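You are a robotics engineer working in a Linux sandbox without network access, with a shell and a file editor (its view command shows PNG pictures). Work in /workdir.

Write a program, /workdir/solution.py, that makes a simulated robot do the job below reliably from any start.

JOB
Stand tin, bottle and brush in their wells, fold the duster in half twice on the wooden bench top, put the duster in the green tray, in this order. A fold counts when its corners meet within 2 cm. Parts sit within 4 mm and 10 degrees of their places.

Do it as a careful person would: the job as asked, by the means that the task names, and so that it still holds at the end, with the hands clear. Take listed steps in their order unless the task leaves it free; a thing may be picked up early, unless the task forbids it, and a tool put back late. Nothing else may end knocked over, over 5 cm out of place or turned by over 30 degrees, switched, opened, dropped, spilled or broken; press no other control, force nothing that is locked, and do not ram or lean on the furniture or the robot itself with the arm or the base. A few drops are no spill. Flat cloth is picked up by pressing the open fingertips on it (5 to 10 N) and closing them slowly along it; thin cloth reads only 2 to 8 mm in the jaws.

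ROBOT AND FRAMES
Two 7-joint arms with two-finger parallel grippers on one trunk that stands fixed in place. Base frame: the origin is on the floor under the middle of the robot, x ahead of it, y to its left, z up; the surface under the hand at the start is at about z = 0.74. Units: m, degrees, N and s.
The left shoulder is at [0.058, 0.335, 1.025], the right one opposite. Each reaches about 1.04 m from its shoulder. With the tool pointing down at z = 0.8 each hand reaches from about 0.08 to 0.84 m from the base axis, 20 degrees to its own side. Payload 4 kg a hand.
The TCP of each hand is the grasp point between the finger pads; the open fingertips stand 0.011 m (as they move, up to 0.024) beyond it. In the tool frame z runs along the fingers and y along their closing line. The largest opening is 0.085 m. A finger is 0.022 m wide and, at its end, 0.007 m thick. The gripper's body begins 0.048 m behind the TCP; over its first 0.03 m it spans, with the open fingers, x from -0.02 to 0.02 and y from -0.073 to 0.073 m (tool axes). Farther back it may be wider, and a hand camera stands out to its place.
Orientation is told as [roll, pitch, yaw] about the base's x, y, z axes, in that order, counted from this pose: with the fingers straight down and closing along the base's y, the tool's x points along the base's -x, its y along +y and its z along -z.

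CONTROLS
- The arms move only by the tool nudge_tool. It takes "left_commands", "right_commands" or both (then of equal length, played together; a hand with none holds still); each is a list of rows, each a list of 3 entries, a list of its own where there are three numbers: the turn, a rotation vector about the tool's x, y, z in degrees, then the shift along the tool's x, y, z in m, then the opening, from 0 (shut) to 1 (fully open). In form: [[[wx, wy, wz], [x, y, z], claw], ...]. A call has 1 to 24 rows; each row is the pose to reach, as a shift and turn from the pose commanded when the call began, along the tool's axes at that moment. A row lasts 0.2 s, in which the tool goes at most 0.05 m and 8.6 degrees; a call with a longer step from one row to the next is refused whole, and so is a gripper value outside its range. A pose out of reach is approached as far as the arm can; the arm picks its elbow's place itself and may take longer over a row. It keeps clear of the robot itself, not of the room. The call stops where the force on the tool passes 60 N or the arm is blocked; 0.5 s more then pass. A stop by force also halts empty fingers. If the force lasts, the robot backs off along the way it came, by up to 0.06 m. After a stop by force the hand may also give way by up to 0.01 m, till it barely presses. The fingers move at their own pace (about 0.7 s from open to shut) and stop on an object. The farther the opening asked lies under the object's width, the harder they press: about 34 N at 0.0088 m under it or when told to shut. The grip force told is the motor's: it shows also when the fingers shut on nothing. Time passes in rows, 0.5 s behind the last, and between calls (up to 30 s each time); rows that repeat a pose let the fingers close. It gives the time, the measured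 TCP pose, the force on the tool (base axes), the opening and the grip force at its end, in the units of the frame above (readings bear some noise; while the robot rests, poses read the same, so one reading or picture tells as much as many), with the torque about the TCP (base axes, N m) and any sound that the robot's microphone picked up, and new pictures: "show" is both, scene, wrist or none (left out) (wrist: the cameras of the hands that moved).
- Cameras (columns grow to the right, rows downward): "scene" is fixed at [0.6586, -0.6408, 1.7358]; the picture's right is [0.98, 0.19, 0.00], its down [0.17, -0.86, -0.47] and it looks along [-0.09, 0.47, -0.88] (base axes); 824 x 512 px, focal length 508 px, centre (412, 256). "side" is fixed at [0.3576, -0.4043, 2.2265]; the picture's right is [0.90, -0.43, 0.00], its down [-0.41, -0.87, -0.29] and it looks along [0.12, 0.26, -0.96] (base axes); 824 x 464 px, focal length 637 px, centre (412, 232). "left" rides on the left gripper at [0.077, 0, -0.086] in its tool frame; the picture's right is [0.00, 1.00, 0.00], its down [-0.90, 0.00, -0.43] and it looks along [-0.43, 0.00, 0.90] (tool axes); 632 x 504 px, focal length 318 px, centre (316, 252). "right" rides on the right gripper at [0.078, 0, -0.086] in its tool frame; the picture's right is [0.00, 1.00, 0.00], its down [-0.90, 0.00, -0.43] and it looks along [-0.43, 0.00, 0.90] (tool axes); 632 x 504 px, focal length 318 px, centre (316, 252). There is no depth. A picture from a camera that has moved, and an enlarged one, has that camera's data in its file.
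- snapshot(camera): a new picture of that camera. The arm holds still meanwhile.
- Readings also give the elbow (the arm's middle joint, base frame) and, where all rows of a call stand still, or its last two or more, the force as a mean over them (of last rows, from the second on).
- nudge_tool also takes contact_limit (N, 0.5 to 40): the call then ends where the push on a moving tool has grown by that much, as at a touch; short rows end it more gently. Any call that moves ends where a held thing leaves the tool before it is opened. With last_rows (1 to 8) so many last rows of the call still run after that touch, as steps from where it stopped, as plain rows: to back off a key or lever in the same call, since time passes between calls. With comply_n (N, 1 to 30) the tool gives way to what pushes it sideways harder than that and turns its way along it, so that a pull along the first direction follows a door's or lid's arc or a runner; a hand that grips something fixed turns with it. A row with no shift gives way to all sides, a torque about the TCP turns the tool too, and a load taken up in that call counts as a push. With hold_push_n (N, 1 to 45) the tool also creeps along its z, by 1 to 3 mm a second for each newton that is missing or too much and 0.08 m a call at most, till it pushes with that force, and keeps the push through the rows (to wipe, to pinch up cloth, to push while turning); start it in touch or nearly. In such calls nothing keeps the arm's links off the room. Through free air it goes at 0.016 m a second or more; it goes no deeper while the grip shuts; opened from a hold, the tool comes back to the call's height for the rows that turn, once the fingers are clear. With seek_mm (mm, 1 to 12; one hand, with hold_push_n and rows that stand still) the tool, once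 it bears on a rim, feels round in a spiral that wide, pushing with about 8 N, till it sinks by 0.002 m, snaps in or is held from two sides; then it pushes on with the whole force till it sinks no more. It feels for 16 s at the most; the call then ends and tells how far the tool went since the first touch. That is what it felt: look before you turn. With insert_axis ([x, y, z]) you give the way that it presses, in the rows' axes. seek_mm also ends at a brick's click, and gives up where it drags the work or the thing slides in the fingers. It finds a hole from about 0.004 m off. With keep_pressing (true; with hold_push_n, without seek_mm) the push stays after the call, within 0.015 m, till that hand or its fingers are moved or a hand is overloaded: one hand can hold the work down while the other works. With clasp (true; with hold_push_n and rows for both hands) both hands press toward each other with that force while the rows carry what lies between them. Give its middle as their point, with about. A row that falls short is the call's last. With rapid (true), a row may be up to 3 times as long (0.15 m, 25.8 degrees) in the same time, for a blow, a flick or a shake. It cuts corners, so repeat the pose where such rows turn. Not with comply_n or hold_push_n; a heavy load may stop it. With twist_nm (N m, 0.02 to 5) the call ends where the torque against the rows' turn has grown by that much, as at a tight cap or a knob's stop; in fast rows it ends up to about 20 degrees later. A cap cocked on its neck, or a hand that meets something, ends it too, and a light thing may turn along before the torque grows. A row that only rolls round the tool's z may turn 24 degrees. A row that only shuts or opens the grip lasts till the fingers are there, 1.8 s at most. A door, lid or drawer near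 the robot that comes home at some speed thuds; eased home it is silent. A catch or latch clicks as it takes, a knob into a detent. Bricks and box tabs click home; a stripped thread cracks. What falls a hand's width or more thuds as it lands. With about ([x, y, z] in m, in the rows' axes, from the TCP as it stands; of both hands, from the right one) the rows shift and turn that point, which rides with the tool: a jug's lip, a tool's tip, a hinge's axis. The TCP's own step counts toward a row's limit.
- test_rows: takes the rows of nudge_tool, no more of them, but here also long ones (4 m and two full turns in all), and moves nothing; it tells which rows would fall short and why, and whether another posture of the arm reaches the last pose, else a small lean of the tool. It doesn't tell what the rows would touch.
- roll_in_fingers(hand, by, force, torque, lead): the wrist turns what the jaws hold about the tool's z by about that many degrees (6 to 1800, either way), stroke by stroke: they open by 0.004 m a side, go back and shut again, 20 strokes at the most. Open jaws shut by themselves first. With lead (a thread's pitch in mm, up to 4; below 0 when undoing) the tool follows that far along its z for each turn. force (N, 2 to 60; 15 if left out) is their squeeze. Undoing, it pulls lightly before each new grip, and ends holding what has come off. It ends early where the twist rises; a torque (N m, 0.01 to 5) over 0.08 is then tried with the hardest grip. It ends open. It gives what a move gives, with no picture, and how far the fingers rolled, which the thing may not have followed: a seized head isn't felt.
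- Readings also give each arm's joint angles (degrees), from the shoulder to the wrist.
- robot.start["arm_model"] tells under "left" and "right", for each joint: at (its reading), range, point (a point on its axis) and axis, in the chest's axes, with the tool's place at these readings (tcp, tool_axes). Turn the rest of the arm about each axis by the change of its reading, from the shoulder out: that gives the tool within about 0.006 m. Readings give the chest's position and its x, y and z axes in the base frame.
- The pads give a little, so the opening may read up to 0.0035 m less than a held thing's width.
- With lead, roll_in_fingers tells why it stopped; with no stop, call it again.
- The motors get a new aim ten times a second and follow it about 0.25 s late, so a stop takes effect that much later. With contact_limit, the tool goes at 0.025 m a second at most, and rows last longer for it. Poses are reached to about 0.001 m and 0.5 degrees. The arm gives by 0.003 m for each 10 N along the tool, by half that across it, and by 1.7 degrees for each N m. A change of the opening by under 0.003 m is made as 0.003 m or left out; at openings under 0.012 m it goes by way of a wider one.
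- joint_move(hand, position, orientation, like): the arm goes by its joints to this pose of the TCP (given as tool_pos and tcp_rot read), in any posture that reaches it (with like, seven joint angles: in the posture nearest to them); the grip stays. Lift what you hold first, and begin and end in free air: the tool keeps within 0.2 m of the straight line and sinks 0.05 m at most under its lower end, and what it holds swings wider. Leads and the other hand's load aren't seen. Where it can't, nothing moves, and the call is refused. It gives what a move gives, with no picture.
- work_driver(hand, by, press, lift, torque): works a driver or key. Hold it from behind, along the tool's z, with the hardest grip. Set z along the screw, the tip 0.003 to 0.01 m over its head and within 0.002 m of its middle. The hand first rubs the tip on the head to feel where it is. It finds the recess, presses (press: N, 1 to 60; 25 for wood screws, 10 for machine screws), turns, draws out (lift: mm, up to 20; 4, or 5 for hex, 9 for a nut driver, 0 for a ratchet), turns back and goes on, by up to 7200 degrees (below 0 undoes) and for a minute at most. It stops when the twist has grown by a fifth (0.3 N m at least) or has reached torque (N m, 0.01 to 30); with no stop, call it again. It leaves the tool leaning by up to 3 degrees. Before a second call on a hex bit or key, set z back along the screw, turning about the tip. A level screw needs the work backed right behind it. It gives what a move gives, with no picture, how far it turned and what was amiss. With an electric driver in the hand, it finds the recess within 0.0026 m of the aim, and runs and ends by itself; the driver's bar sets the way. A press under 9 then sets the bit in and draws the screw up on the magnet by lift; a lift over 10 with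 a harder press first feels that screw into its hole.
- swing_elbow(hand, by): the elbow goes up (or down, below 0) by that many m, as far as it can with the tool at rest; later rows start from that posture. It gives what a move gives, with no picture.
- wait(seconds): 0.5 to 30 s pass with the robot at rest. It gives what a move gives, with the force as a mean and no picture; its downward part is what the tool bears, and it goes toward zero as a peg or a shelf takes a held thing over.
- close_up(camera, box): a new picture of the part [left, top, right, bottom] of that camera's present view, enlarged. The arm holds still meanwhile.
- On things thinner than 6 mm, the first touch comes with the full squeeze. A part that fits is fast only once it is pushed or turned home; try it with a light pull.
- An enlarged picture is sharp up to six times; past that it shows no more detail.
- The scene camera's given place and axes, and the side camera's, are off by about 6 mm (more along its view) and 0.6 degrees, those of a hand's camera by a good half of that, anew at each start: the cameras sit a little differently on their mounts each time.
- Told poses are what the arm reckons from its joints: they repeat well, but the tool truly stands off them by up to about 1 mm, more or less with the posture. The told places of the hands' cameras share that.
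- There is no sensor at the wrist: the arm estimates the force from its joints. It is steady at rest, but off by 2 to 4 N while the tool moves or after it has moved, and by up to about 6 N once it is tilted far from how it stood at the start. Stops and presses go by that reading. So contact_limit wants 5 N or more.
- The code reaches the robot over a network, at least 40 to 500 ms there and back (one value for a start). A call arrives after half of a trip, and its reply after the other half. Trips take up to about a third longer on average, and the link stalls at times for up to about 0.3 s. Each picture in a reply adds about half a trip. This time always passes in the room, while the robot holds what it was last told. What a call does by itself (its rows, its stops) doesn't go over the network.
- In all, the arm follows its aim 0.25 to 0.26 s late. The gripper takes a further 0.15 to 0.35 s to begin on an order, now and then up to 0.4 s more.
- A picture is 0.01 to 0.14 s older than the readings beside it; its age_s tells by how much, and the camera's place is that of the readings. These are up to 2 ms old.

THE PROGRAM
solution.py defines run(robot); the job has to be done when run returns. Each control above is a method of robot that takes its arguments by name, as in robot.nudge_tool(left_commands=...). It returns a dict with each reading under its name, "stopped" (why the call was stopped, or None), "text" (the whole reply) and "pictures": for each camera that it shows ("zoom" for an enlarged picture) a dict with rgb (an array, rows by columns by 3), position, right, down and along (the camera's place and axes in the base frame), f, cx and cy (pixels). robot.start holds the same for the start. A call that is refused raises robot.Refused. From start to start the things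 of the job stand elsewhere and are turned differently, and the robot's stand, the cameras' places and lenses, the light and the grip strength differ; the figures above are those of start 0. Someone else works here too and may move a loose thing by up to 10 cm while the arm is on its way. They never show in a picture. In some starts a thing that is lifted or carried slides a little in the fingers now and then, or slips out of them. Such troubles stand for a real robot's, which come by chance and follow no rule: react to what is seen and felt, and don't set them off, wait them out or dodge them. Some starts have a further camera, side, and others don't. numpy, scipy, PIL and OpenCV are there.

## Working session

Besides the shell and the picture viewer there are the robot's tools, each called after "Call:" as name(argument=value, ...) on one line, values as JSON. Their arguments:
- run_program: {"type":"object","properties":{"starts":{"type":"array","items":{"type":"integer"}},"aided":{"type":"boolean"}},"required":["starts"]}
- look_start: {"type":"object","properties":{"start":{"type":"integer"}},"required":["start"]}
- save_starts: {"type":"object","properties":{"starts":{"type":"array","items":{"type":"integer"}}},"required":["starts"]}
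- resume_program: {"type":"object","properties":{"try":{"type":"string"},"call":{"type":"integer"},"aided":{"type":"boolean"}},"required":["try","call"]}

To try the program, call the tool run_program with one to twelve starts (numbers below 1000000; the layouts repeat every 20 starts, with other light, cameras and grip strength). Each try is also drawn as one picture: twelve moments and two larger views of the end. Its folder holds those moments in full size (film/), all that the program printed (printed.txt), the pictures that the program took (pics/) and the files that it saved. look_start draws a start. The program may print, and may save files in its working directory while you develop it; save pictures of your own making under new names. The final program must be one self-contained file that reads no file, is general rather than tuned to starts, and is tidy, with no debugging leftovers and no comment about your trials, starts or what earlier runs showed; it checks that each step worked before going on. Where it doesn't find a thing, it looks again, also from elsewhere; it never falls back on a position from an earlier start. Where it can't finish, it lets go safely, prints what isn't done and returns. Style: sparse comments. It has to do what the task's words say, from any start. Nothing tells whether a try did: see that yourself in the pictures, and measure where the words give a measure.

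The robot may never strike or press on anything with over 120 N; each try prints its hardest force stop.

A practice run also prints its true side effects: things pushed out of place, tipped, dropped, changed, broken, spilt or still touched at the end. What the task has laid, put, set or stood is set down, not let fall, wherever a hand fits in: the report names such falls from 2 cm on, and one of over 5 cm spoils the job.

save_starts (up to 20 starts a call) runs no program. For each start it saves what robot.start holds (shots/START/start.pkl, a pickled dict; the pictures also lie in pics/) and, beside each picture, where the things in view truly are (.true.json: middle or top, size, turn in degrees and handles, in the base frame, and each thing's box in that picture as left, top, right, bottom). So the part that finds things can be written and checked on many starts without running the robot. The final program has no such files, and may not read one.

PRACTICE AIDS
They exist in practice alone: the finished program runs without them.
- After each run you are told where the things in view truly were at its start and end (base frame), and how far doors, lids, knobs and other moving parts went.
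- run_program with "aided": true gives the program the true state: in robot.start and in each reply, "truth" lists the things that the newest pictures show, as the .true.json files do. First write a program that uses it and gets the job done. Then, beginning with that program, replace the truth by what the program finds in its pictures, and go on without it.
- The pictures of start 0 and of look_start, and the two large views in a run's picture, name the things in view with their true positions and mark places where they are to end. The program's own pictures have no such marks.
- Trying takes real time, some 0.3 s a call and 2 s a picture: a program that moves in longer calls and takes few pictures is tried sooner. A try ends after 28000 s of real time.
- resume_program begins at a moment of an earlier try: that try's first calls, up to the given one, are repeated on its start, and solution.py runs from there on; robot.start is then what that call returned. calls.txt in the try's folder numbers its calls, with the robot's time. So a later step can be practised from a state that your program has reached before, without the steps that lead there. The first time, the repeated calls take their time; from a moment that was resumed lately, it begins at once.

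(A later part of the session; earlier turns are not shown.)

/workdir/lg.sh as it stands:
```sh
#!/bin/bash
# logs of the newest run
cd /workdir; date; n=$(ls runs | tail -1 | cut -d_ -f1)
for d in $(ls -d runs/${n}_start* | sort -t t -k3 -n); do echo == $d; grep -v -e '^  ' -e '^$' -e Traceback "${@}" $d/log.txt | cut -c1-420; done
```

```bash
cd /workdir && cat dev/v.py dev/f.py
```

```text
class View:
    """A picture with its camera's true place and its pixels sorted by colour."""

    def __init__(self, picture, mount=np.zeros(6), gains=1.0):
        axes = np.array([picture[k] for k in ('right', 'down', 'along')]).T
        self.place = picture['position'] + axes @ mount[:3]
        self.axes = axes @ spin(mount[3:])
        self.focal = picture['f']
        self.centre = np.array([picture['cx'], picture['cy']]) - 0.5
        self.raw, self.gains, self.numbered = picture['rgb'], gains, {}

    @cached_property
    def rgb(self):
        return cv2.GaussianBlur(self.raw.astype(np.float32), (0, 0), 0.7) * np.float32(self.gains)

    @cached_property
    def colours(self):
        hue, sat, value = cv2.split(cv2.cvtColor(self.rgb, cv2.COLOR_RGB2HSV))
        lit = value > 40
        green = (value > 20) & (hue > 70) & (hue < 170) & (sat > 0.2)
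        grey = (sat < 0.38) & ~green
        return {'red': lit & (abs(wrap(hue)) < 15) & (sat > 0.45),
                'orange': lit & (hue > 16) & (hue < np.where(sat > 0.68, 33, 28.5)) & (sat > 0.6),
                'wood': lit & (hue > 27) & (hue < 38) & (sat > 0.39) & (sat < 0.62),
                'yellow': lit & (hue > 37.5) & (hue < 64) & (sat > 0.57),
                'blue': lit & (hue > 185) & (hue < 250) & (sat > 0.15),
                'glare': (value > 150) & (grey | (abs(wrap(hue)) < 24)),
                'dark': grey & (value < 125), 'green': green, 'grey': grey}

    def patches(self, colour):
        """Numbered patches of a colour, lettering filled in, but for those that the picture's edge cuts."""
        if colour not in self.numbered:
            numbers, _ = label(binary_fill_holes(binary_opening(self.colours[colour], np.ones((2, 2)))))
            cut = np.r_[numbers[0], numbers[-1], numbers[:, 0], numbers[:, -1]]
            self.numbered[colour] = numbers * ~np.isin(numbers, cut)
        return self.numbered[colour]

    def has(self, colour, pixels):
        return sample(np.float32(self.colours[colour]), pixels) > 0.5

    def project(self, points):
        local = (np.asarray(points) - self.place) @ self.axes
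        return local[..., :2] / np.maximum(local[..., 2:], 1e-3) * self.focal + self.centre

    def onto(self, pixels, z):
        flat = (np.asarray(pixels) - self.centre) / self.focal
        rays = flat @ self.axes[:, :2].T + self.axes[:, 2]
        return self.place + rays * (z - self.place[2]) / np.minimum(rays[..., 2:], -1e-3)

    def covers(self, pixels):
        return ((pixels > 2) & (pixels < np.array(self.raw.shape[1::-1]) - 3)).all(-1)

    def contrast(self, edges, offsets):
        """Colour change across projected edge pieces, at offsets along their normals."""
        along = edges[:, 1] - edges[:, 0]
        normals = along[:, ::-1] * [1, -1] / (np.linalg.norm(along, axis=1, keepdims=True) + 1e-9)
        spots = edges.mean(1)[:, None] + normals[:, None] * offsets[:, None]
        step = sample(self.rgb, spots + normals[:, None] * 0.7) - sample(self.rgb, spots - normals[:, None] * 0.7)
        return np.linalg.norm(step, axis=2) * self.covers(spots), normals


def sample(image, pixels):
    pixels = np.float32(pixels)
    return cv2.remap(image, pixels[..., 0], pixels[..., 1], cv2.INTER_LINEAR)


def pieces(start, end, count):
    points = np.linspace(start, end, count + 1)
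    return np.stack([points[:-1], points[1:]], 1)


def ring(radius, z, count=24):
    angles = np.linspace(0, 2 * np.pi, count + 1)
    return np.stack([radius * np.cos(angles), radius * np.sin(angles), np.full(count + 1, z)], 1)


def fit_edges(view, edges, guess, spread, spans):
    """Move a model's projected edges onto those of the picture; also gives which pieces found theirs."""
    found = guess
    for span in spans:
        offsets = np.arange(-span, span + 0.1, 0.25)
        now = edges(found)
        strength, normals = view.contrast(now, offsets)
        peak = (strength * np.exp(-(offsets / span) ** 2 / 2)).argmax(1)
        top = strength[np.arange(len(peak)), peak]
        near = np.maximum(strength - 0.7 * top[:, None], 0) * (abs(offsets - offsets[peak][:, None]) < 1.6)
        target = now.mean(1) + normals * ((near @ offsets) / (near.sum(1) + 1e-9))[:, None]
        weight = np.clip(top / 12 - 0.3, 0, 1)

        def misses(params):
            return np.r_[((edges(params).mean(1) - target) * normals).sum(1) * weight, 0.2 * (params - guess) / spread]

        result = least_squares(misses, found, loss='cauchy', f_scale=span / 5, x_scale=spread)
        found = result.x
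    return found, (weight > 0.3) & (abs(result.fun[:len(weight)]) < 0.8 * weight)


def pad_edges(width):
    one = np.concatenate([pieces([9.6, 7.7, 6], [9.7, 7.7, -23], 12), pieces([9.6, 2.5, 6], [9.9, 2.3, -23], 10),
                          pieces([9.6, 7.2, 9.15], [9.6, 3, 9.15], 6), pieces([9.8, 7.2, -25.85], [9.8, 3, -25.85], 6),
                          pieces([-12.5, 0.9, -25], [-12.3, 0.8, 4], 14), pieces([6, 0.8, 12.1], [-6, 0.8, 12.1], 8)])
    one = one / 1000 + [0, width / 2, 0]
    return np.concatenate([one, one * [1, -1, 1]])


def camera_mount(picture, pose, width):
    """How far a hand's camera sits off its told place, from where it sees the open finger pads."""
    pads = pose.p + pad_edges(width) @ pose.axes.T
    told = View(picture)

    def score(shift):
        strength, _ = told.contrast(told.project(pads - told.axes @ shift), np.array([-1.5, 0, 1.5]))
        return np.sqrt(strength.max(1)).sum()

    steps = np.arange(-6, 7) * 0.0015
    shift = max(product(steps, steps, steps * 2), key=score)
    mount, _ = fit_edges(told, lambda m: View(picture, m).project(pads), np.r_[shift, 0, 0, 0],
                         np.repeat([0.004, 0.15], 3), (4, 3, 2, 2))
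    return mount


def white_balance(view):
    """Channel gains that give the wood its standard colour."""
    grid = np.stack(np.meshgrid(np.arange(0.39, 0.68, 0.005), np.arange(-0.33, 0.28, 0.005), BENCH), -1)[:, :, 0]
    colours = sample(view.rgb, view.project(grid)).reshape(-1, 3)
    red, green, blue = colours.T
    wood = (red > 70) & (red > green) & (green > 1.15 * blue) & (blue > 0.3 * red)
    return np.array([200, 155, 100]) / np.median(colours[wood], 0) if wood.sum() > 100 else 1.0


def best_rectangle(votes, size, z, yaws):
    """Centre and yaw of the level rectangle that holds most votes; votes are pairs of a view and an image."""
    cell = 0.004
    span = np.arange(-160, 161) * cell
    flat = np.stack(np.meshgrid(span, span, 0), -1)[:, :, 0]
    best = (-np.inf,)
    for yaw in yaws:
        grid = flat @ spin(Z * yaw).T + [0.53, -0.03, z]
        plan = sum(sample(np.float32(image), view.project(grid)) for view, image in votes)
        total = cv2.boxFilter(plan, -1, tuple(int(s / cell / 2) * 2 + 1 for s in size), normalize=False,
                              borderType=cv2.BORDER_CONSTANT)
        if total.max() > best[0]:
            best = total.max(), grid.reshape(-1, 3)[total.argmax()], yaw
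    return best[1:]


def find_bench(views):
    votes = [(v, v.colours['wood'] - 0.5 * (v.colours['grey'] & (v.rgb[..., 1] > 110))) for v in views]
    centre, _ = best_rectangle(votes, TOP_SIZE, BENCH, [0])
    return centre[:2] - TOP_SIZE / 2, centre[:2] + TOP_SIZE / 2


class Tray:
    HALF = np.array([0.1425, 0.1005])
    FLOOR, DECK, RIM = 0.004, 0.02, 0.0247

    def __init__(self, x, y, yaw):
        self.origin, self.yaw, self.axes = np.array([x, y, BENCH]), yaw, spin(Z * yaw)

    def point(self, local):
        return self.origin + np.asarray(local) @ self.axes.T

    def local(self, points):
        return (np.asarray(points) - self.origin) @ self.axes

    def well(self, item):
        return self.point([0.1019, item.well, self.FLOOR])

    @property
    def middle(self):
        return self.point([-0.04, 0, self.FLOOR])

    def outline(self, eye, margin=0.0):
        """The four sides as seen from eye, in the tray's axes."""
        sides = []
        for axis, side in product((0, 1), (1, -1)):
            ends = np.zeros((2, 3))
            ends[:, axis] = side * (self.HALF[axis] + margin)
            ends[:, 1 - axis] = np.array([1, -1]) * (self.HALF[1 - axis] - 0.008)
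            ends[:, 2] = 0 if side * self.local(eye)[axis] > self.HALF[axis] else self.RIM
            sides.append(pieces(*ends, 28))
        return np.array(sides)

    def deck_edges(self, empty):
        rims = [ring(item.radius + 0.001, self.DECK) + [0.1019, item.well, 0] for item in empty]
        parts = [np.stack([rim[:-1], rim[1:]], 1) for rim in rims]
        return np.concatenate(parts + [pieces([0.0621, -0.09, self.DECK], [0.0621, 0.09, self.DECK], 16)])

    def shows_in(self, view):
        """Whether the green in a picture ends at this outline, on two sides that meet at least."""
        inside, outside = (view.project(self.point(self.outline(view.place, d).mean(2))) for d in (-0.005, 0.005))
        right = (view.has('green', inside) & ~view.has('green', outside) & ~view.has('dark', outside)).sum(1)
        wrong = (view.has('wood', inside) | view.has('green', outside)).sum(1)
        return min(right[:2].max(), right[2:].max()) > 2 and (wrong < 2.5 + 0.2 * right).all()


def fit_tray(view, guess, empty, spans):
    """The tray moved onto the picture's edges, and the share of the deck's edges that were found."""
    deck = guess.deck_edges(empty)
    model = np.concatenate([deck, *guess.outline(view.place)])
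    found, hits = fit_edges(view, lambda p: view.project(Tray(*p).point(model)), np.r_[guess.origin[:2], guess.yaw],
                            np.array([0.01, 0.01, 3]), spans)
    tray = Tray(*found)
    seen = view.has('green', view.project(tray.point(deck.mean(1)))[None])[0]
    return tray, (hits[:len(deck)] & seen).sum() / max(seen.sum(), 12)


def find_tray(view, empty, guess=None):
    if guess is not None:
        tray, _ = fit_tray(view, guess, empty, (7, 4, 2, 2))
        if tray.shows_in(view):
            return tray
    votes = [(view, 1.0 * view.colours['green'] - view.colours['wood'])]
    centre, yaw = best_rectangle(votes, Tray.HALF * 2 + 0.004, BENCH + 0.018, range(0, 180, 3))
    fits = [fit_tray(view, Tray(*centre[:2], yaw + turn), empty, (9, 6, 4, 2, 2)) for turn in (0, 180)]
    tray, quality = max(fits, key=lambda fit: fit[1])
    return tray if quality > 0.6 and tray.shows_in(view) else None


class Shape:
    """A round body known by one colour; its slices are radius and height in mm, twice, and a colour."""

    def __init__(self, colour, slices):
        self.colour = colour
        self.rings = np.array([np.r_[ring(r0, z0), ring(r1, z1)] for r0, z0, r1, z1, _ in slices]) / 1000
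        self.marks = [{colour: 1, 'grey': 2, None: 3}[s[4]] for s in slices]
        self.radius, self.height = self.rings[..., 0].max(), self.rings[..., 2].max()
        self.mark_height = np.mean([r[:, 2] for r, mark in zip(self.rings, self.marks) if mark == 1][-1])

    def outline(self, view, foot, axis, sunk):
        side = unit(np.cross(axis, X if axis[2] > 0.5 else Z))
        return view.project(np.maximum(self.rings, [-1, -1, sunk]) @ [side, np.cross(axis, side), axis] + foot)

    def fit(self, view, placing, guess, steps, sunk=0.0):
        """Move the drawn body onto its colours in the picture; placing turns parameters into foot and axis."""
        pixels = self.outline(view, *placing(guess), sunk).reshape(-1, 2)
        if not view.covers(pixels.mean(0)):
            return (0, *placing(guess))
        margin = 0.02 * view.focal / np.linalg.norm(placing(guess)[0] - view.place)
        corner = pixels.min(0) - margin
        size = np.minimum(np.ptp(pixels, axis=0) + 2 * margin, 600)
        zoom = 220 / size.max()
        grid = np.stack(np.meshgrid(*(np.arange(int(s * zoom) + 1) / zoom for s in size)), -1) + corner
        own = sample(np.float32(view.patches(self.colour) > 0), grid)
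        grey = sample(np.float32(view.colours['grey']), grid)
        lit = np.maximum(own, 0.8 * sample(np.float32(view.colours['glare']), grid)) if self.colour == 'red' else own
        total = own.sum()

        def mismatch(params):
            foot, axis = placing(guess + params * steps)
            slices = np.int32(((self.outline(view, foot, axis, sunk) - corner) * zoom).clip(-1e4, 1e4) * 16)
            order = 1 if (view.place - foot) @ axis > self.height / 2 else -1
            image = np.zeros(own.shape, np.uint8)
            for points, mark in zip(slices[::order], self.marks[::order]):
                cv2.fillConvexPoly(image, cv2.convexHull(points), mark, shift=4)
            mine, pale = image == 1, image == 2
            shared = own[mine].sum()
            overlap = min(lit[mine].sum(), 5 * shared) / (mine.sum() + total - shared + 1)
            overlap *= ((slices > 0) & (slices < size * zoom * 16)).all(-1).mean()
            return 1 - overlap * (0.6 + 0.4 * (grey[pale].mean() if pale.any() else 1))

        count = len(guess)
        best = minimize(mismatch, np.zeros(count), method='Nelder-Mead', options={
            'initial_simplex': np.r_[np.zeros((1, count)), np.eye(count)], 'xatol': 0.03, 'fatol': 0.002})
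        foot, axis = placing(guess + best.x * steps)
        return (1 - best.fun) * (view.covers(self.outline(view, foot, axis, sunk)).mean() > 0.97), foot, axis

    def fit_standing(self, view, foot, sunk=0.0):
        return self.fit(view, lambda p: (at(p, foot[2]), Z), foot[:2], 0.003, sunk)

    def fit_lying(self, view, spot, turn):
        def placing(p):
            return at(p, spot[2]) - heading(p[2]) * self.mark_height, heading(p[2])

        return self.fit(view, placing, np.r_[spot[:2], turn], np.array([0.003, 0.003, 20]))


class Item(Shape):
    """A thing for a well. tip is how high the fingertips grip it, crown what it looks like from right above."""

    def __init__(self, name, colour, slices, well, tip, crown=None):
        super().__init__(colour, slices)
        self.name, self.well, self.tip, self.crown = name, well, tip, crown
        self.foot, self.axis = None, Z

    def distance(self, points):
        along = (points - self.foot) @ self.axis
        across = np.linalg.norm(points - self.foot - along[:, None] * self.axis, axis=1)
        beside = across[:, None] - self.rings[..., 0].max(1)
        beyond = np.maximum(along[:, None] - self.rings[..., 2].max(1), -along[:, None])
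        return np.hypot(np.maximum(beside, 0), np.maximum(beyond, 0)).min(1)

    @property
    def upright(self):
        return self.axis[2] > 0.9

    def confirm(self, view, foot, sunk=0.0):
        return max((shape.fit_standing(view, foot, sunk) for shape in (self, self.crown) if shape), key=lambda f: f[0])

    def find(self, view, ground, may_lie):
        """The best match in a picture, standing or lying: its score, foot and axis. ground gives heights."""
        numbers = view.patches(self.colour)
        areas = np.bincount(numbers.ravel())
        fits = [self.confirm(view, self.foot) if self.foot is not None and self.upright else (0, None, Z)]
        for number in 1 + np.argsort(-areas[1:])[:4]:
            if areas[number] < 15 or max(fit[0] for fit in fits) > 0.72:
                break
            pixel = np.argwhere(numbers == number).mean(0)[::-1]
            spot = view.onto(pixel, BENCH + self.mark_height)
            z = ground(spot) or ground(view.onto(pixel, BENCH + self.radius))
            if z is None:
                continue
            fits.append(self.fit_standing(view, at(view.onto(pixel, z + self.mark_height), z)))
            if may_lie and fits[-1][0] < 0.72:
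                fits += [self.fit_lying(view, view.onto(pixel, z + self.radius), turn) for turn in range(0, 360, 45)]
        fits = [fit for fit in fits if not fit[0] or ground(fit[1] + fit[2] * self.height / 2)]
        return max(fits, key=lambda fit: fit[0] + 0.08 * fit[2][2], default=(0, None, Z))


def job_items():
    tin = [(24.5, 0, 24.5, 28, 'red'), (25, 28, 25, 36, None), (25, 36, 24.5, 36.7, 'grey'), (22.8, 37, 22.8, 37, 'red')]
    bottle = [(17, 0, 17, 58, 'grey'), (17, 58, 8, 69, 'grey'), (3, 83, 1.5, 98, 'yellow'), (9, 72, 9, 82, 'yellow')]
    brush = [(11, 0, 11, 30, 'orange'), (11, 30, 8.7, 51, 'orange'), (10, 51, 10, 65, None), (10, 65, 10.2, 86, 'grey')]
    return [Item('tin', 'red', tin, -0.0618, 0.020), Item('bottle', 'yellow', bottle, 0.0102, 0.033),
            Item('brush', 'orange', brush, 0.0702, 0.023, Shape('dark', [(10, 65, 10.2, 86, 'dark')]))]


class Cloth:
    """The duster's outline on a level surface: its four corners, anticlockwise from the near left one."""

    def __init__(self, outline, z, whole):
        (x, y), size, turn = cv2.minAreaRect(np.float32(outline[:, :2]))
        self.yaw = wrap(turn, 90)
        self.size = np.array(size if abs(wrap(turn - self.yaw, 180)) < 45 else size[::-1])
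        self.centre, self.axes = np.array([x, y, z]), spin(Z * self.yaw)
        local = (outline - self.centre) @ self.axes
        self.corners = outline[[(local[:, :2] @ way).argmax() for way in ((-1, 1), (-1, -1), (1, -1), (1, 1))]]
        self.fill = cv2.contourArea(np.float32(outline[:, :2])) / self.size.prod()
        self.outline, self.whole = outline, whole

    def side(self, index):
        return self.corners[index % 4], self.corners[(index + 1) % 4]

    def edge(self, start, way):
        """Where a line from start meets the outline."""
        offsets = self.outline - start
        close = (abs(offsets @ np.cross(way, Z)) < 0.025) & (offsets @ way > 0)
        return start + way * np.median(offsets[close] @ way)

    def still_lies(self, view):
        """Whether a picture shows blue just inside this outline and none just outside it."""
        outward = self.outline - self.centre
        outward /= np.linalg.norm(outward, axis=1, keepdims=True)
        inside, outside = (view.project(self.outline + outward * d)[None] for d in (-0.008, 0.008))
        wrong = view.has('wood', inside) | view.has('blue', outside)
        return wrong.sum() < 0.25 * (view.has('blue', inside) & view.has('wood', outside)).sum()


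def find_cloth(view, ground, z):
    """The duster; it is whole where neither the picture's edge nor the fingers cut it."""
    rows, columns = np.indices(view.raw.shape[:2])
    blue = view.colours['blue'] & ground(view.onto(np.stack([columns, rows], -1), z))
    contours, _ = cv2.findContours(np.uint8(binary_opening(blue, np.ones((3, 3)))), cv2.RETR_EXTERNAL,
                                   cv2.CHAIN_APPROX_NONE)
    pixels = max(contours, key=cv2.contourArea)[:, 0] if contours else []
    if len(pixels) < 100 or cv2.contourArea(pixels) < 1000:
        return None
    return Cloth(view.onto(pixels, z), z, view.covers(pixels).all() and pixels[:, 1].max() < view.centre[1] + 0.11 * view.focal)
```

Call:
run_program(starts=[12,32,52,72,92,112], aided=true)

```text
start 12: the program ran to its end; ended at 123 s after 58 calls; force stops 0; side effects: none; picture: runs/030_start12/film.png
truly, at the start (base frame, m): green tray middle [0.578, -0.259, 0.752], turned -11.0 degrees; polish tin middle [0.668, 0.288, 0.758], turned -98.0 degrees; oil bottle middle [0.441, 0.335, 0.789], turned 40.0 degrees; track brush middle [0.632, 0.363, 0.783], turned 88.0 degrees; duster middle [0.549, 0.067, 0.742], its own corners [[0.375, 0.207, 0.741], [0.407, -0.104, 0.741], [0.724, -0.07, 0.742], [0.689, 0.227, 0.741]], 98% lying open; wooden bench top top [0.562, -0.025, 0.74], turned 90.0 degrees; green tray top [0.539, -0.251, 0.744], turned -11.0 degrees; guide block middle [0.545, 0.455, 0.751], turned -90.0 degrees; guide block middle [0.615, 0.455, 0.751], turned -90.0 degrees; sash stile middle [0.615, 0.53, 0.8], turned -180.0 degrees; sash roller middle [0.52, 0.54, 0.758], turned -90.0 degrees; sash stile middle [0.615, 0.615, 0.8], turned -180.0 degrees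; dust seal middle [0.44, 0.625, 0.752], turned -90.0 degrees; sash roller middle [0.52, 0.625, 0.758], turned -90.0 degrees
truly, at the end (base frame, m): green tray middle [0.578, -0.26, 0.752], turned -10.0 degrees; polish tin middle [0.668, 0.288, 0.758], turned -98.0 degrees; oil bottle middle [0.441, 0.335, 0.789], turned 40.0 degrees; track brush middle [0.632, 0.363, 0.783], turned 88.0 degrees; duster middle [0.539, -0.251, 0.748], its own corners [[0.479, -0.161, 0.749], [0.476, -0.168, 0.745], [0.482, -0.159, 0.746], [0.486, -0.161, 0.748]], 26% lying open; wooden bench top top [0.562, -0.025, 0.74], turned 90.0 degrees; green tray top [0.539, -0.253, 0.744], turned -10.0 degrees; sash roller middle [0.52, 0.625, 0.758], turned -90.0 degrees; guide block middle [0.545, 0.455, 0.751], turned -90.0 degrees; sash stile middle [0.615, 0.53, 0.8], turned -180.0 degrees; sash stile middle [0.615, 0.615, 0.8], turned -180.0 degrees; guide block middle [0.615, 0.455, 0.751], turned -90.0 degrees; roller carton middle [0.425, -0.51, 0.75], turned 0.0 degrees; rivet carton middle [0.56, -0.51, 0.748], turned 0.0 degrees
truly, parts that move: brown card box right front ear turns from 90 (shut) to 0 (open) degrees: -0 at the start, -0 to -0 on the way, -0 at the end; brown card box inner wall turns from 90 (shut) to 0 (open) degrees: -0 at the start, -0 to -0 on the way, -0 at the end; brown card box wall top turns from 90 (shut) to 0 (open) degrees: -0 at the start, -0 to -0 on the way, -0 at the end; brown card box front wall turns from 90 (shut) to 0 (open) degrees: -0 at the start, -0 to -0 on the way, -0 at the end; brown card box right side turns from 90 (shut) to 0 (open) degrees: 0 at the start, 0 to 0 on the way, 0 at the end; brown card box left front ear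 turns from 90 (shut) to 0 (open) degrees: -0 at the start, -0 to -0 on the way, -0 at the end

start 32: the program ran to its end; ended at 119 s after 54 calls; force stops 0; side effects: none; picture: runs/030_start32/film.png
truly, at the start (base frame, m): green tray middle [0.578, -0.258, 0.752], turned -11.0 degrees; polish tin middle [0.668, 0.288, 0.758], turned -98.0 degrees; oil bottle middle [0.441, 0.335, 0.789], turned 40.0 degrees; track brush middle [0.632, 0.363, 0.783], turned 88.0 degrees; duster middle [0.549, 0.067, 0.742], its own corners [[0.375, 0.207, 0.741], [0.407, -0.104, 0.741], [0.724, -0.069, 0.742], [0.689, 0.227, 0.741]], 98% lying open; wooden bench top top [0.562, -0.025, 0.74], turned 90.0 degrees; green tray top [0.539, -0.251, 0.744], turned -11.0 degrees; guide block middle [0.545, 0.455, 0.751], turned -90.0 degrees; guide block middle [0.615, 0.455, 0.751], turned -90.0 degrees; sash stile middle [0.615, 0.53, 0.8], turned -180.0 degrees; rivet carton middle [0.56, -0.51, 0.748], turned 0.0 degrees; roller carton middle [0.425, -0.51, 0.75], turned 0.0 degrees; sash roller middle [0.52, 0.54, 0.758], turned -90.0 degrees
truly, at the end (base frame, m): green tray middle [0.578, -0.258, 0.752], turned -11.0 degrees; polish tin middle [0.668, 0.288, 0.758], turned -98.0 degrees; oil bottle middle [0.441, 0.335, 0.789], turned 40.0 degrees; track brush middle [0.632, 0.363, 0.783], turned 88.0 degrees; duster middle [0.536, -0.241, 0.752], its own corners [[0.477, -0.152, 0.746], [0.457, -0.149, 0.751], [0.588, -0.153, 0.781], [0.625, -0.163, 0.771]], 33% lying open; wooden bench top top [0.562, -0.025, 0.74], turned 90.0 degrees; green tray top [0.539, -0.251, 0.744], turned -11.0 degrees; dust seal middle [0.44, 0.625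, 0.752], turned -90.0 degrees; sash roller middle [0.52, 0.54, 0.758], turned -90.0 degrees; sash roller middle [0.52, 0.625, 0.758], turned -90.0 degrees; guide block middle [0.545, 0.455, 0.751], turned -90.0 degrees; sash stile middle [0.615, 0.53, 0.8], turned -180.0 degrees; sash stile middle [0.615, 0.615, 0.8], turned -180.0 degrees; roller rail middle [0.405, 0.825, 0.762], turned -90.0 degrees; guide block middle [0.615, 0.455, 0.751], turned -90.0 degrees; roller carton middle [0.425, -0.51, 0.75], turned 0.0 degrees
truly, parts that move: brown card box right front ear turns from 90 (shut) to 0 (open) degrees: -0 at the start, -0 to -0 on the way, -0 at the end; brown card box inner wall turns from 90 (shut) to 0 (open) degrees: -0 at the start, -0 to -0 on the way, -0 at the end; brown card box wall top turns from 90 (shut) to 0 (open) degrees: -0 at the start, -0 to -0 on the way, -0 at the end; brown card box front wall turns from 90 (shut) to 0 (open) degrees: -0 at the start, -0 to -0 on the way, -0 at the end; brown card box right side turns from 90 (shut) to 0 (open) degrees: 0 at the start, 0 to 0 on the way, 0 at the end; brown card box left front ear turns from 90 (shut) to 0 (open) degrees: -0 at the start, -0 to -0 on the way, -0 at the end

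start 52: the program ran to its end; ended at 140 s after 56 calls; force stops 0; side effects: none; picture: runs/030_start52/film.png
truly, at the start (base frame, m): green tray middle [0.578, -0.258, 0.752], turned -11.0 degrees; polish tin middle [0.668, 0.288, 0.758], turned -98.0 degrees; oil bottle middle [0.441, 0.335, 0.789], turned 40.0 degrees; track brush middle [0.632, 0.363, 0.783], turned 88.0 degrees; duster middle [0.549, 0.067, 0.742], its own corners [[0.375, 0.207, 0.741], [0.407, -0.104, 0.741], [0.724, -0.069, 0.742], [0.689, 0.227, 0.741]], 98% lying open; wooden bench top top [0.562, -0.025, 0.74], turned 90.0 degrees; green tray top [0.539, -0.251, 0.744], turned -11.0 degrees; guide block middle [0.545, 0.455, 0.751], turned -90.0 degrees; guide block middle [0.615, 0.455, 0.751], turned -90.0 degrees; sash stile middle [0.615, 0.53, 0.8], turned -180.0 degrees; sash roller middle [0.52, 0.54, 0.758], turned -90.0 degrees; sash stile middle [0.615, 0.615, 0.8], turned -180.0 degrees
truly, at the end (base frame, m): green tray middle [0.578, -0.258, 0.752], turned -11.0 degrees; polish tin middle [0.668, 0.288, 0.758], turned -98.0 degrees; oil bottle middle [0.441, 0.335, 0.789], turned 40.0 degrees; track brush middle [0.632, 0.363, 0.783], turned 88.0 degrees; duster middle [0.538, -0.245, 0.747], its own corners [[0.48, -0.154, 0.75], [0.481, -0.158, 0.745], [0.485, -0.15, 0.746], [0.489, -0.152, 0.749]], 27% lying open; wooden bench top top [0.562, -0.025, 0.74], turned 90.0 degrees; green tray top [0.539, -0.251, 0.744], turned -11.0 degrees; dust seal middle [0.44, 0.625, 0.752], turned -90.0 degrees; sash roller middle [0.52, 0.54, 0.758], turned -90.0 degrees; sash roller middle [0.52, 0.625, 0.758], turned -90.0 degrees; guide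 block middle [0.545, 0.455, 0.751], turned -90.0 degrees; sash stile middle [0.615, 0.53, 0.8], turned -180.0 degrees; sash stile middle [0.615, 0.615, 0.8], turned -180.0 degrees; roller rail middle [0.405, 0.825, 0.762], turned -90.0 degrees; guide block middle [0.615, 0.455, 0.751], turned -90.0 degrees; roller carton middle [0.425, -0.51, 0.75], turned 0.0 degrees
truly, parts that move: brown card box right front ear turns from 90 (shut) to 0 (open) degrees: -0 at the start, -0 to -0 on the way, -0 at the end; brown card box inner wall turns from 90 (shut) to 0 (open) degrees: -0 at the start, -0 to -0 on the way, -0 at the end; brown card box wall top turns from 90 (shut) to 0 (open) degrees: -0 at the start, -0 to -0 on the way, -0 at the end; brown card box front wall turns from 90 (shut) to 0 (open) degrees: -0 at the start, -0 to -0 on the way, -0 at the end; brown card box right side turns from 90 (shut) to 0 (open) degrees: 0 at the start, 0 to 0 on the way, 0 at the end; brown card box left front ear turns from 90 (shut) to 0 (open) degrees: -0 at the start, -0 to -0 on the way, -0 at the end

start 72: the program ran to its end; ended at 123 s after 54 calls; force stops 0; side effects: none; picture: runs/030_start72/film.png
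truly, at the start (base frame, m): green tray middle [0.578, -0.259, 0.752], turned -11.0 degrees; polish tin middle [0.668, 0.288, 0.758], turned -98.0 degrees; oil bottle middle [0.441, 0.335, 0.789], turned 40.0 degrees; track brush middle [0.632, 0.363, 0.783], turned 88.0 degrees; duster middle [0.549, 0.067, 0.742], its own corners [[0.375, 0.207, 0.741], [0.407, -0.104, 0.741], [0.724, -0.07, 0.742], [0.689, 0.227, 0.741]], 98% lying open; wooden bench top top [0.562, -0.025, 0.74], turned 90.0 degrees; green tray top [0.539, -0.251, 0.744], turned -11.0 degrees; guide block middle [0.545, 0.455, 0.751], turned -90.0 degrees; guide block middle [0.615, 0.455, 0.751], turned -90.0 degrees; sash stile middle [0.615, 0.53, 0.8], turned -180.0 degrees; sash roller middle [0.52, 0.54, 0.758], turned -90.0 degrees
truly, at the end (base frame, m): green tray middle [0.578, -0.259, 0.752], turned -11.0 degrees; polish tin middle [0.668, 0.288, 0.758], turned -98.0 degrees; oil bottle middle [0.441, 0.335, 0.789], turned 40.0 degrees; track brush middle [0.632, 0.363, 0.783], turned 88.0 degrees; duster middle [0.539, -0.247, 0.747], its own corners [[0.485, -0.158, 0.75], [0.476, -0.162, 0.745], [0.482, -0.154, 0.747], [0.489, -0.155, 0.749]], 27% lying open; wooden bench top top [0.562, -0.025, 0.74], turned 90.0 degrees; green tray top [0.539, -0.251, 0.744], turned -11.0 degrees; dust seal middle [0.44, 0.625, 0.752], turned -90.0 degrees; sash roller middle [0.52, 0.54, 0.758], turned -90.0 degrees; sash roller middle [0.52, 0.625, 0.758], turned -90.0 degrees; guide block middle [0.545, 0.455, 0.751], turned -90.0 degrees; sash stile middle [0.615, 0.53, 0.8], turned -180.0 degrees; sash stile middle [0.615, 0.615, 0.8], turned -180.0 degrees; roller rail middle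 [0.405, 0.825, 0.762], turned -90.0 degrees; guide block middle [0.615, 0.455, 0.751], turned -90.0 degrees; roller carton middle [0.425, -0.51, 0.75], turned 0.0 degrees
truly, parts that move: brown card box right front ear turns from 90 (shut) to 0 (open) degrees: -0 at the start, -0 to -0 on the way, -0 at the end; brown card box inner wall turns from 90 (shut) to 0 (open) degrees: -0 at the start, -0 to -0 on the way, -0 at the end; brown card box wall top turns from 90 (shut) to 0 (open) degrees: -0 at the start, -0 to -0 on the way, -0 at the end; brown card box front wall turns from 90 (shut) to 0 (open) degrees: -0 at the start, -0 to -0 on the way, -0 at the end; brown card box right side turns from 90 (shut) to 0 (open) degrees: 0 at the start, 0 to 0 on the way, 0 at the end; brown card box left front ear turns from 90 (shut) to 0 (open) degrees: -0 at the start, -0 to -0 on the way, -0 at the end

start 92: the program ran to its end; ended at 146 s after 56 calls; force stops 0; side effects: none; picture: runs/030_start92/film.png
truly, at the start (base frame, m): green tray middle [0.578, -0.258, 0.752], turned -11.0 degrees; polish tin middle [0.668, 0.288, 0.758], turned -98.0 degrees; oil bottle middle [0.441, 0.335, 0.789], turned 40.0 degrees; track brush middle [0.632, 0.363, 0.783], turned 88.0 degrees; duster middle [0.549, 0.067, 0.742], its own corners [[0.375, 0.207, 0.741], [0.407, -0.104, 0.741], [0.724, -0.069, 0.742], [0.689, 0.227, 0.741]], 98% lying open; wooden bench top top [0.562, -0.025, 0.74], turned 90.0 degrees; green tray top [0.539, -0.251, 0.744], turned -11.0 degrees; guide block middle [0.545, 0.455, 0.751], turned -90.0 degrees; guide block middle [0.615, 0.455, 0.751], turned -90.0 degrees; rivet carton middle [0.56, -0.51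, 0.748], turned 0.0 degrees; roller carton middle [0.425, -0.51, 0.75], turned 0.0 degrees; sash stile middle [0.615, 0.53, 0.8], turned -180.0 degrees; sash roller middle [0.52, 0.54, 0.758], turned -90.0 degrees
truly, at the end (base frame, m): green tray middle [0.578, -0.258, 0.752], turned -11.0 degrees; polish tin middle [0.668, 0.288, 0.758], turned -98.0 degrees; oil bottle middle [0.441, 0.335, 0.789], turned 40.0 degrees; track brush middle [0.632, 0.363, 0.783], turned 88.0 degrees; duster middle [0.538, -0.252, 0.748], its own corners [[0.453, -0.186, 0.745], [0.487, -0.162, 0.745], [0.497, -0.149, 0.747], [0.499, -0.152, 0.749]], 29% lying open; wooden bench top top [0.562, -0.025, 0.74], turned 90.0 degrees; green tray top [0.539, -0.251, 0.744], turned -11.0 degrees; dust seal middle [0.44, 0.625, 0.752], turned -90.0 degrees; sash roller middle [0.52, 0.54, 0.758], turned -90.0 degrees; sash roller middle [0.52, 0.625, 0.758], turned -90.0 degrees; guide block middle [0.545, 0.455, 0.751], turned -90.0 degrees; sash stile middle [0.615, 0.53, 0.8], turned -180.0 degrees; sash stile middle [0.615, 0.615, 0.8], turned -180.0 degrees; roller rail middle [0.405, 0.825, 0.762], turned -90.0 degrees; guide block middle [0.615, 0.455, 0.751], turned -90.0 degrees; roller carton middle [0.425, -0.51, 0.75], turned 0.0 degrees
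truly, parts that move: brown card box right front ear turns from 90 (shut) to 0 (open) degrees: -0 at the start, -0 to -0 on the way, -0 at the end; brown card box inner wall turns from 90 (shut) to 0 (open) degrees: -0 at the start, -0 to -0 on the way, -0 at the end; brown card box wall top turns from 90 (shut) to 0 (open) degrees: -0 at the start, -0 to -0 on the way, -0 at the end; brown card box front wall turns from 90 (shut) to 0 (open) degrees: -0 at the start, -0 to -0 on the way, -0 at the end; brown card box right side turns from 90 (shut) to 0 (open) degrees: 0 at the start, 0 to 0 on the way, 0 at the end; brown card box left front ear turns from 90 (shut) to 0 (open) degrees: -0 at the start, -0 to -0 on the way, -0 at the end

start 112: the program ran to its end; ended at 145 s after 56 calls; force stops 0; side effects: none; picture: runs/030_start112/film.png
truly, at the start (base frame, m): green tray middle [0.578, -0.259, 0.752], turned -11.0 degrees; polish tin middle [0.668, 0.288, 0.758], turned -98.0 degrees; oil bottle middle [0.441, 0.335, 0.789], turned 40.0 degrees; track brush middle [0.632, 0.363, 0.783], turned 88.0 degrees; duster middle [0.549, 0.067, 0.742], its own corners [[0.375, 0.207, 0.741], [0.407, -0.104, 0.741], [0.724, -0.07, 0.742], [0.689, 0.227, 0.741]], 98% lying open; wooden bench top top [0.562, -0.025, 0.74], turned 90.0 degrees; green tray top [0.539, -0.251, 0.744], turned -11.0 degrees; guide block middle [0.545, 0.455, 0.751], turned -90.0 degrees; guide block middle [0.615, 0.455, 0.751], turned -90.0 degrees; sash stile middle [0.615, 0.53, 0.8], turned -180.0 degrees; sash roller middle [0.52, 0.54, 0.758], turned -90.0 degrees; sash stile middle [0.615, 0.615, 0.8], turned -180.0 degrees
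truly, at the end (base frame, m): green tray middle [0.578, -0.259, 0.752], turned -11.0 degrees; polish tin middle [0.668, 0.288, 0.758], turned -98.0 degrees; oil bottle middle [0.441, 0.335, 0.789], turned 40.0 degrees; track brush middle [0.632, 0.363, 0.783], turned 88.0 degrees; duster middle [0.536, -0.245, 0.747], its own corners [[0.476, -0.154, 0.75], [0.477, -0.159, 0.745], [0.478, -0.155, 0.747], [0.482, -0.155, 0.748]], 26% lying open; wooden bench top top [0.562, -0.025, 0.74], turned 90.0 degrees; green tray top [0.539, -0.251, 0.744], turned -11.0 degrees; guide block middle [0.545, 0.455, 0.751], turned -90.0 degrees; sash stile middle [0.615, 0.53, 0.8], turned -180.0 degrees; sash stile middle [0.615, 0.615, 0.8], turned -180.0 degrees; guide block middle [0.615, 0.455, 0.751], turned -90.0 degrees; roller carton middle [0.425, -0.51, 0.75], turned 0.0 degrees; rivet carton middle [0.56, -0.51, 0.748], turned 0.0 degrees
truly, parts that move: brown card box right front ear turns from 90 (shut) to 0 (open) degrees: -0 at the start, -0 to -0 on the way, -0 at the end; brown card box inner wall turns from 90 (shut) to 0 (open) degrees: -0 at the start, -0 to -0 on the way, -0 at the end; brown card box wall top turns from 90 (shut) to 0 (open) degrees: -0 at the start, -0 to -0 on the way, -0 at the end; brown card box front wall turns from 90 (shut) to 0 (open) degrees: -0 at the start, -0 to -0 on the way, -0 at the end; brown card box right side turns from 90 (shut) to 0 (open) degrees: 0 at the start, 0 to 0 on the way, 0 at the end; brown card box left front ear turns from 90 (shut) to 0 (open) degrees: -0 at the start, -0 to -0 on the way, -0 at the end
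```

```bash
cd /workdir && ./lg.sh
```

```text
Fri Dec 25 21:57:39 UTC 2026
== runs/030_start12
{}
14s seen [321.3 310.1] 0.95 yaw5 top23
28s pinch w2.4/2.4
32s hang w2.4/2.4 top184 0-3(-12 8 -4) 1-2(-11 1 1) len 319 312
36s up w2.4/2.4 top21 0-3(-10 2 1) 1-2(-4 2 1) len 319 319
38s up w36.3/35.7 top14 0-3(-10 2 1) 1-2(-4 2 1) len 318 318
46s seen [159.4 320.4] 0.98 yaw1 top14 0-3(-10 2 1) 1-2(-4 2 1) len 319 319
62s pinch w3.9/59.1
flat [-158.  162.] drawn [ 16. -20.] 60
flat [-158.  162.] drawn [ 20. -25.] 64
67s up w3.9/59.1 top36 0-3(-8 3 1) 1-2(-4 2 1) len 278 277
76s shut w3.9/4.5
packet 0.0256 [-30.  30.   7.] -10 [15. 35.] -101
80s hang w3.9/4.5 top195 MAX 26 0-3(-8 6 5) 1-2(-11 -10 16) 3-2(7 -1 0)
84s up w3.9/4.5 top34 MAX 21 0-3(-9 -1 0) 1-2(-11 -17 0) 3-2(1 0 2)
unwind right [59.3, 32.7, 36.9, 137.6, 42.7, -39.3, -90.8]
102s seen [159.5 161.8] 0.96 yaw-7 top28 MAX 20 0-3(-8 0 0) 1-2(-12 -16 0) 3-2(0 0 2)
112s shut w85.2/3.3
tray way 20 [32. 32.] 0.0655
113s hang w85.2/2.7 top50 MAX 20 0-3(-8 -2 1) 1-2(-12 -16 0) 3-2(1 -1 2)
117s up w85.2/3.3 top23 MAX 13 0-3(-6 0 1) 1-2(-7 -9 -1) 3-2(3 -2 2)
123s seen [161.7 164.1] 0.97 yaw-11 top23 MAX 13 0-3(-7 0 1) 1-2(-6 -9 -1) 3-2(4 -2 2)
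in tray [-115.6   77.8 -114.1  -80.5   39.5  -81.1   44.1   76.6]
== runs/030_start32
{'take': 0.036, 'tip': 0.011, 'smooth': 0.008}
12s seen [322.2 309.6] 0.95 yaw5 top23
27s pinch w2.3/2.3
32s hang w2.3/2.3 top185 0-3(-15 6 -2) 1-2(-8 1 0) len 319 314
36s up w2.3/2.3 top21 0-3(-9 3 1) 1-2(-5 2 1) len 319 318
38s up w36.4/36.4 top12 0-3(-10 3 1) 1-2(-5 2 1) len 318 317
46s seen [159.3 321.5] 0.97 yaw0 top12 0-3(-8 3 1) 1-2(-5 2 1) len 319 318
60s pinch w2.3/60.5
flat [-160.  160.] drawn [  9. -16.] 60
flat [-160.  160.] drawn [ 37. -21.] 68
64s up w2.3/60.5 top37 0-3(-7 2 1) 1-2(-3 3 1) len 285 286
68s shut w2.3/0.7
packet 0.0256 [-30.  30.   7.] -10 [15. 35.] -101
72s hang w2.3/0.7 top189 MAX 129 0-3(-83 -12 6) 1-2(-99 45 44) 3-2(17 81 0)
OFF 75s left 88 3 [609.8 -41.2 774.5] 170 [ 2.6 14.8  0. ] [26.7, 61.5, -17.0, 51.2, 26.8, 75.5, -34.0] stopped in row 11 (right hand): the held thing left the tool; the commanded pose is now the measured one
OFF 75s right 90 6 [473.4 -24.5 768.8] -190 [30.7 30.1  0. ] [60.3, 41.7, 23.9, 119.2, 32.3, -19.7, -91.8] stopped in row 11 (right hand): the held thing left the tool; the commanded pose is now the measured one
LOST stopped in row 11 (right hand): the held thing left the tool; the commanded pose is now the measured one
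75s up w2.3/0.0 top66 MAX 142 0-3(-99 12 3) 1-2(-96 30 0) 3-2(34 87 0)
unwind right [54.1, 31.3, 29.1, 136.6, 38.4, -35.3, -86.0]
98s seen [225.9 199.6] 0.68 yaw-9 top36 MAX 168 0-3(-123 -1 5) 1-2(-94 31 0) 3-2(67 79 0)
108s shut w85.1/4.3
tray way 20 [32. 32.] 0.0646
109s hang w85.1/3.6 top60 MAX 176 0-3(-135 -13 0) 1-2(-97 19 0) 3-2(73 66 0)
114s up w85.1/4.0 top46 MAX 170 0-3(-149 8 -24) 1-2(-131 2 -30) 3-2(37 -12 -10)
119s seen [222.6 212.7] 0.68 yaw-20 top47 MAX 170 0-3(-148 11 -25) 1-2(-131 4 -30) 3-2(37 -10 -10)
in tray [-141.    84.9 -160.5  -45.5  -34.9  -96.7   36.8   99.8]
== runs/030_start52
{'take': 0.046, 'tip': 0.018, 'smooth': 0.004}
12s seen [322.2 310.1] 0.95 yaw5 top23
28s pinch w2.3/2.3
33s hang w2.3/2.3 top184 0-3(-20 6 -3) 1-2(-14 2 2) len 319 315
37s up w2.3/2.3 top21 0-3(-9 3 1) 1-2(-5 2 1) len 319 318
39s up w36.4/36.4 top11 0-3(-10 3 1) 1-2(-5 2 1) len 319 318
48s seen [159.8 319.8] 0.97 yaw-1 top9 0-3(-9 3 1) 1-2(-4 3 1) len 318 318
68s pinch w6.0/61.6
flat [-162.  156.] drawn [ 17. -14.] 60
flat [-162.  156.] drawn [ 23. -23.] 70
73s up w3.6/61.6 top41 0-3(-7 4 1) 1-2(-4 2 1) len 278 276
88s shut w3.6/4.4
packet 0.0256 [-30.  30.   7.] -10 [15. 35.] -101
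93s hang w3.6/4.4 top192 MAX 19 0-3(-8 4 5) 1-2(-8 -10 10) 3-2(5 0 1)
97s up w3.9/4.4 top27 MAX 17 0-3(-11 -1 1) 1-2(-6 -14 -1) 3-2(4 -1 3)
unwind right [61.0, 33.9, 39.0, 137.5, 43.1, -41.0, -92.2]
116s seen [159.4 162.3] 0.96 yaw-9 top20 MAX 17 0-3(-10 -1 1) 1-2(-6 -14 -1) 3-2(4 -1 3)
128s shut w85.3/3.1
tray way 20 [32. 32.] 0.068
129s hang w85.3/2.9 top52 MAX 17 0-3(-10 -3 1) 1-2(-6 -14 -2) 3-2(5 -2 2)
134s up w85.3/3.1 top25 MAX 11 0-3(-9 -2 1) 1-2(-4 -9 -1) 3-2(4 -2 3)
139s seen [161.2 165.2] 0.96 yaw-13 top25 MAX 11 0-3(-9 -2 1) 1-2(-4 -8 -1) 3-2(4 -2 3)
in tray [-115.7   84.1 -119.4  -73.8   33.8  -78.1   42.9   77.6]
== runs/030_start72
{'in0': 0.028, 'high': 0.06}
12s seen [323. 310.] 0.95 yaw5 top23
31s pinch w2.3/2.3
36s hang w2.3/2.3 top184 0-3(-16 6 0) 1-2(-12 3 1) len 319 316
39s up w2.3/2.3 top21 0-3(-6 5 1) 1-2(-4 4 1) len 319 318
41s up w36.3/36.3 top10 0-3(-7 4 1) 1-2(-4 4 1) len 319 319
50s seen [159.2 321.5] 0.97 yaw1 top9 0-3(-6 4 1) 1-2(-4 3 1) len 319 318
62s pinch w3.7/60.0
flat [-160.  159.] drawn [ 19. -20.] 60
65s up w3.7/60.0 top38 0-3(-5 4 1) 1-2(-4 3 1) len 286 285
78s shut w3.7/4.8
packet 0.0256 [-30.  30.   7.] -10 [15. 35.] -101
82s hang w3.7/4.8 top194 MAX 25 0-3(1 1 2) 1-2(-11 -12 11) 3-2(7 0 0)
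87s up w3.7/4.4 top33 MAX 21 0-3(-4 0 1) 1-2(-8 -15 -2) 3-2(6 0 2)
unwind right [45.8, 30.0, 19.1, 136.0, 33.6, -32.6, -78.6]
102s seen [163.7 159.9] 0.95 yaw-8 top19 MAX 20 0-3(-4 0 1) 1-2(-8 -15 -2) 3-2(6 -1 2)
111s shut w84.9/3.9
tray way 20 [32. 32.] 0.0657
112s hang w84.9/3.7 top69 MAX 20 0-3(-4 -3 1) 1-2(-8 -14 -2) 3-2(7 -1 2)
117s up w84.9/3.9 top23 MAX 15 0-3(-4 -3 1) 1-2(-6 -8 -2) 3-2(7 -1 2)
122s seen [165.  164.7] 0.94 yaw-14 top20 MAX 15 0-3(-4 -3 1) 1-2(-6 -8 -2) 3-2(7 -1 2)
in tray [-112.7   83.6 -116.8  -77.1   34.7  -81.1   47.3   73.9]
== runs/030_start92
{'take': 0.046, 'tip': 0.008, 'under': 0.013}
13s seen [322.1 309.1] 0.95 yaw5 top23
34s pinch w2.4/2.8
39s hang w2.4/2.8 top184 0-3(-14 6 -2) 1-2(-16 2 1) len 319 315
43s up w2.4/2.8 top20 0-3(-8 3 1) 1-2(-5 2 1) len 319 318
44s up w36.4/35.6 top11 0-3(-8 3 1) 1-2(-5 2 1) len 319 318
54s seen [159.9 320.7] 0.97 yaw0 top10 0-3(-7 3 1) 1-2(-4 2 1) len 319 318
72s pinch w3.6/60.4
flat [-159.  161.] drawn [ 18. -20.] 60
flat [-159.  161.] drawn [ 22. -25.] 66
78s up w3.6/60.4 top41 0-3(-7 4 1) 1-2(-4 2 1) len 276 274
88s shut w3.6/4.4
packet 0.0256 [-30.  30.   7.] -10 [15. 35.] -101
92s hang w3.6/4.0 top200 MAX 29 0-3(-10 13 7) 1-2(-7 -10 21) 3-2(4 5 5)
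96s up w3.6/4.0 top36 MAX 42 0-3(-9 -1 0) 1-2(-14 -40 0) 3-2(0 -3 2)
unwind right [54.4, 31.6, 29.7, 136.8, 39.1, -36.4, -86.5]
120s seen [158.8 164.6] 0.95 yaw-7 top29 MAX 43 0-3(-10 -1 0) 1-2(-15 -40 0) 3-2(1 -3 2)
133s shut w85.2/3.6
tray way 20 [32. 32.] 0.0667
134s hang w85.2/3.2 top57 MAX 45 0-3(-30 -32 0) 1-2(-15 -36 0) 3-2(1 -3 2)
139s up w85.2/3.2 top33 MAX 58 0-3(-47 -34 -4) 1-2(-9 -13 -2) 3-2(2 -3 2)
145s seen [184.3 186.9] 0.80 yaw-16 top30 MAX 58 0-3(-46 -34 -4) 1-2(-10 -13 -2) 3-2(2 -3 2)
in tray [-100.1   90.9 -115.2  -93.    34.9  -84.6   49.1   66. ]
== runs/030_start112
{'in0': 0.04, 'smooth': 0.008, 'under': 0.013}
16s seen [322.4 310.3] 0.95 yaw5 top23
34s pinch w2.5/2.5
40s hang w2.5/2.5 top185 0-3(-13 5 -1) 1-2(-9 2 1) len 319 316
44s up w2.5/2.5 top21 0-3(-9 3 1) 1-2(-5 2 1) len 320 319
46s up w36.5/36.5 top12 0-3(-8 3 1) 1-2(-5 2 1) len 319 318
56s seen [159.9 320.2] 0.97 yaw0 top10 0-3(-8 3 1) 1-2(-5 2 1) len 319 318
72s pinch w3.5/60.0
flat [-159.  160.] drawn [ 20. -23.] 60
77s up w3.5/60.0 top33 0-3(-7 4 1) 1-2(-4 1 1) len 296 293
88s shut w3.5/4.0
packet 0.0256 [-30.  30.   7.] -10 [15. 35.] -101
92s hang w3.5/4.0 top189 MAX 27 0-3(-10 5 4) 1-2(-10 -13 11) 3-2(6 6 1)
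97s up w3.5/4.0 top27 MAX 20 0-3(-9 0 1) 1-2(-7 -15 -1) 3-2(5 0 3)
unwind right [48.8, 31.0, 24.8, 135.7, 39.1, -34.9, -84.0]
117s seen [159.7 161. ] 0.97 yaw-12 top19 MAX 20 0-3(-9 0 0) 1-2(-9 -15 -1) 3-2(4 0 3)
130s shut w85.3/4.0
tray way 20 [32. 32.] 0.0655
131s hang w85.3/3.5 top52 MAX 19 0-3(-8 0 1) 1-2(-8 -15 -1) 3-2(4 -1 3)
136s up w85.3/3.5 top22 MAX 7 0-3(-6 1 2) 1-2(-1 -5 -2) 3-2(4 -1 1)
143s seen [160.1 161.8] 0.97 yaw-12 top20 MAX 7 0-3(-6 1 2) 1-2(-1 -4 -2) 3-2(4 0 1)
in tray [-118.2   84.1 -117.8  -73.8   35.7  -76.3   38.5   81.4]
```

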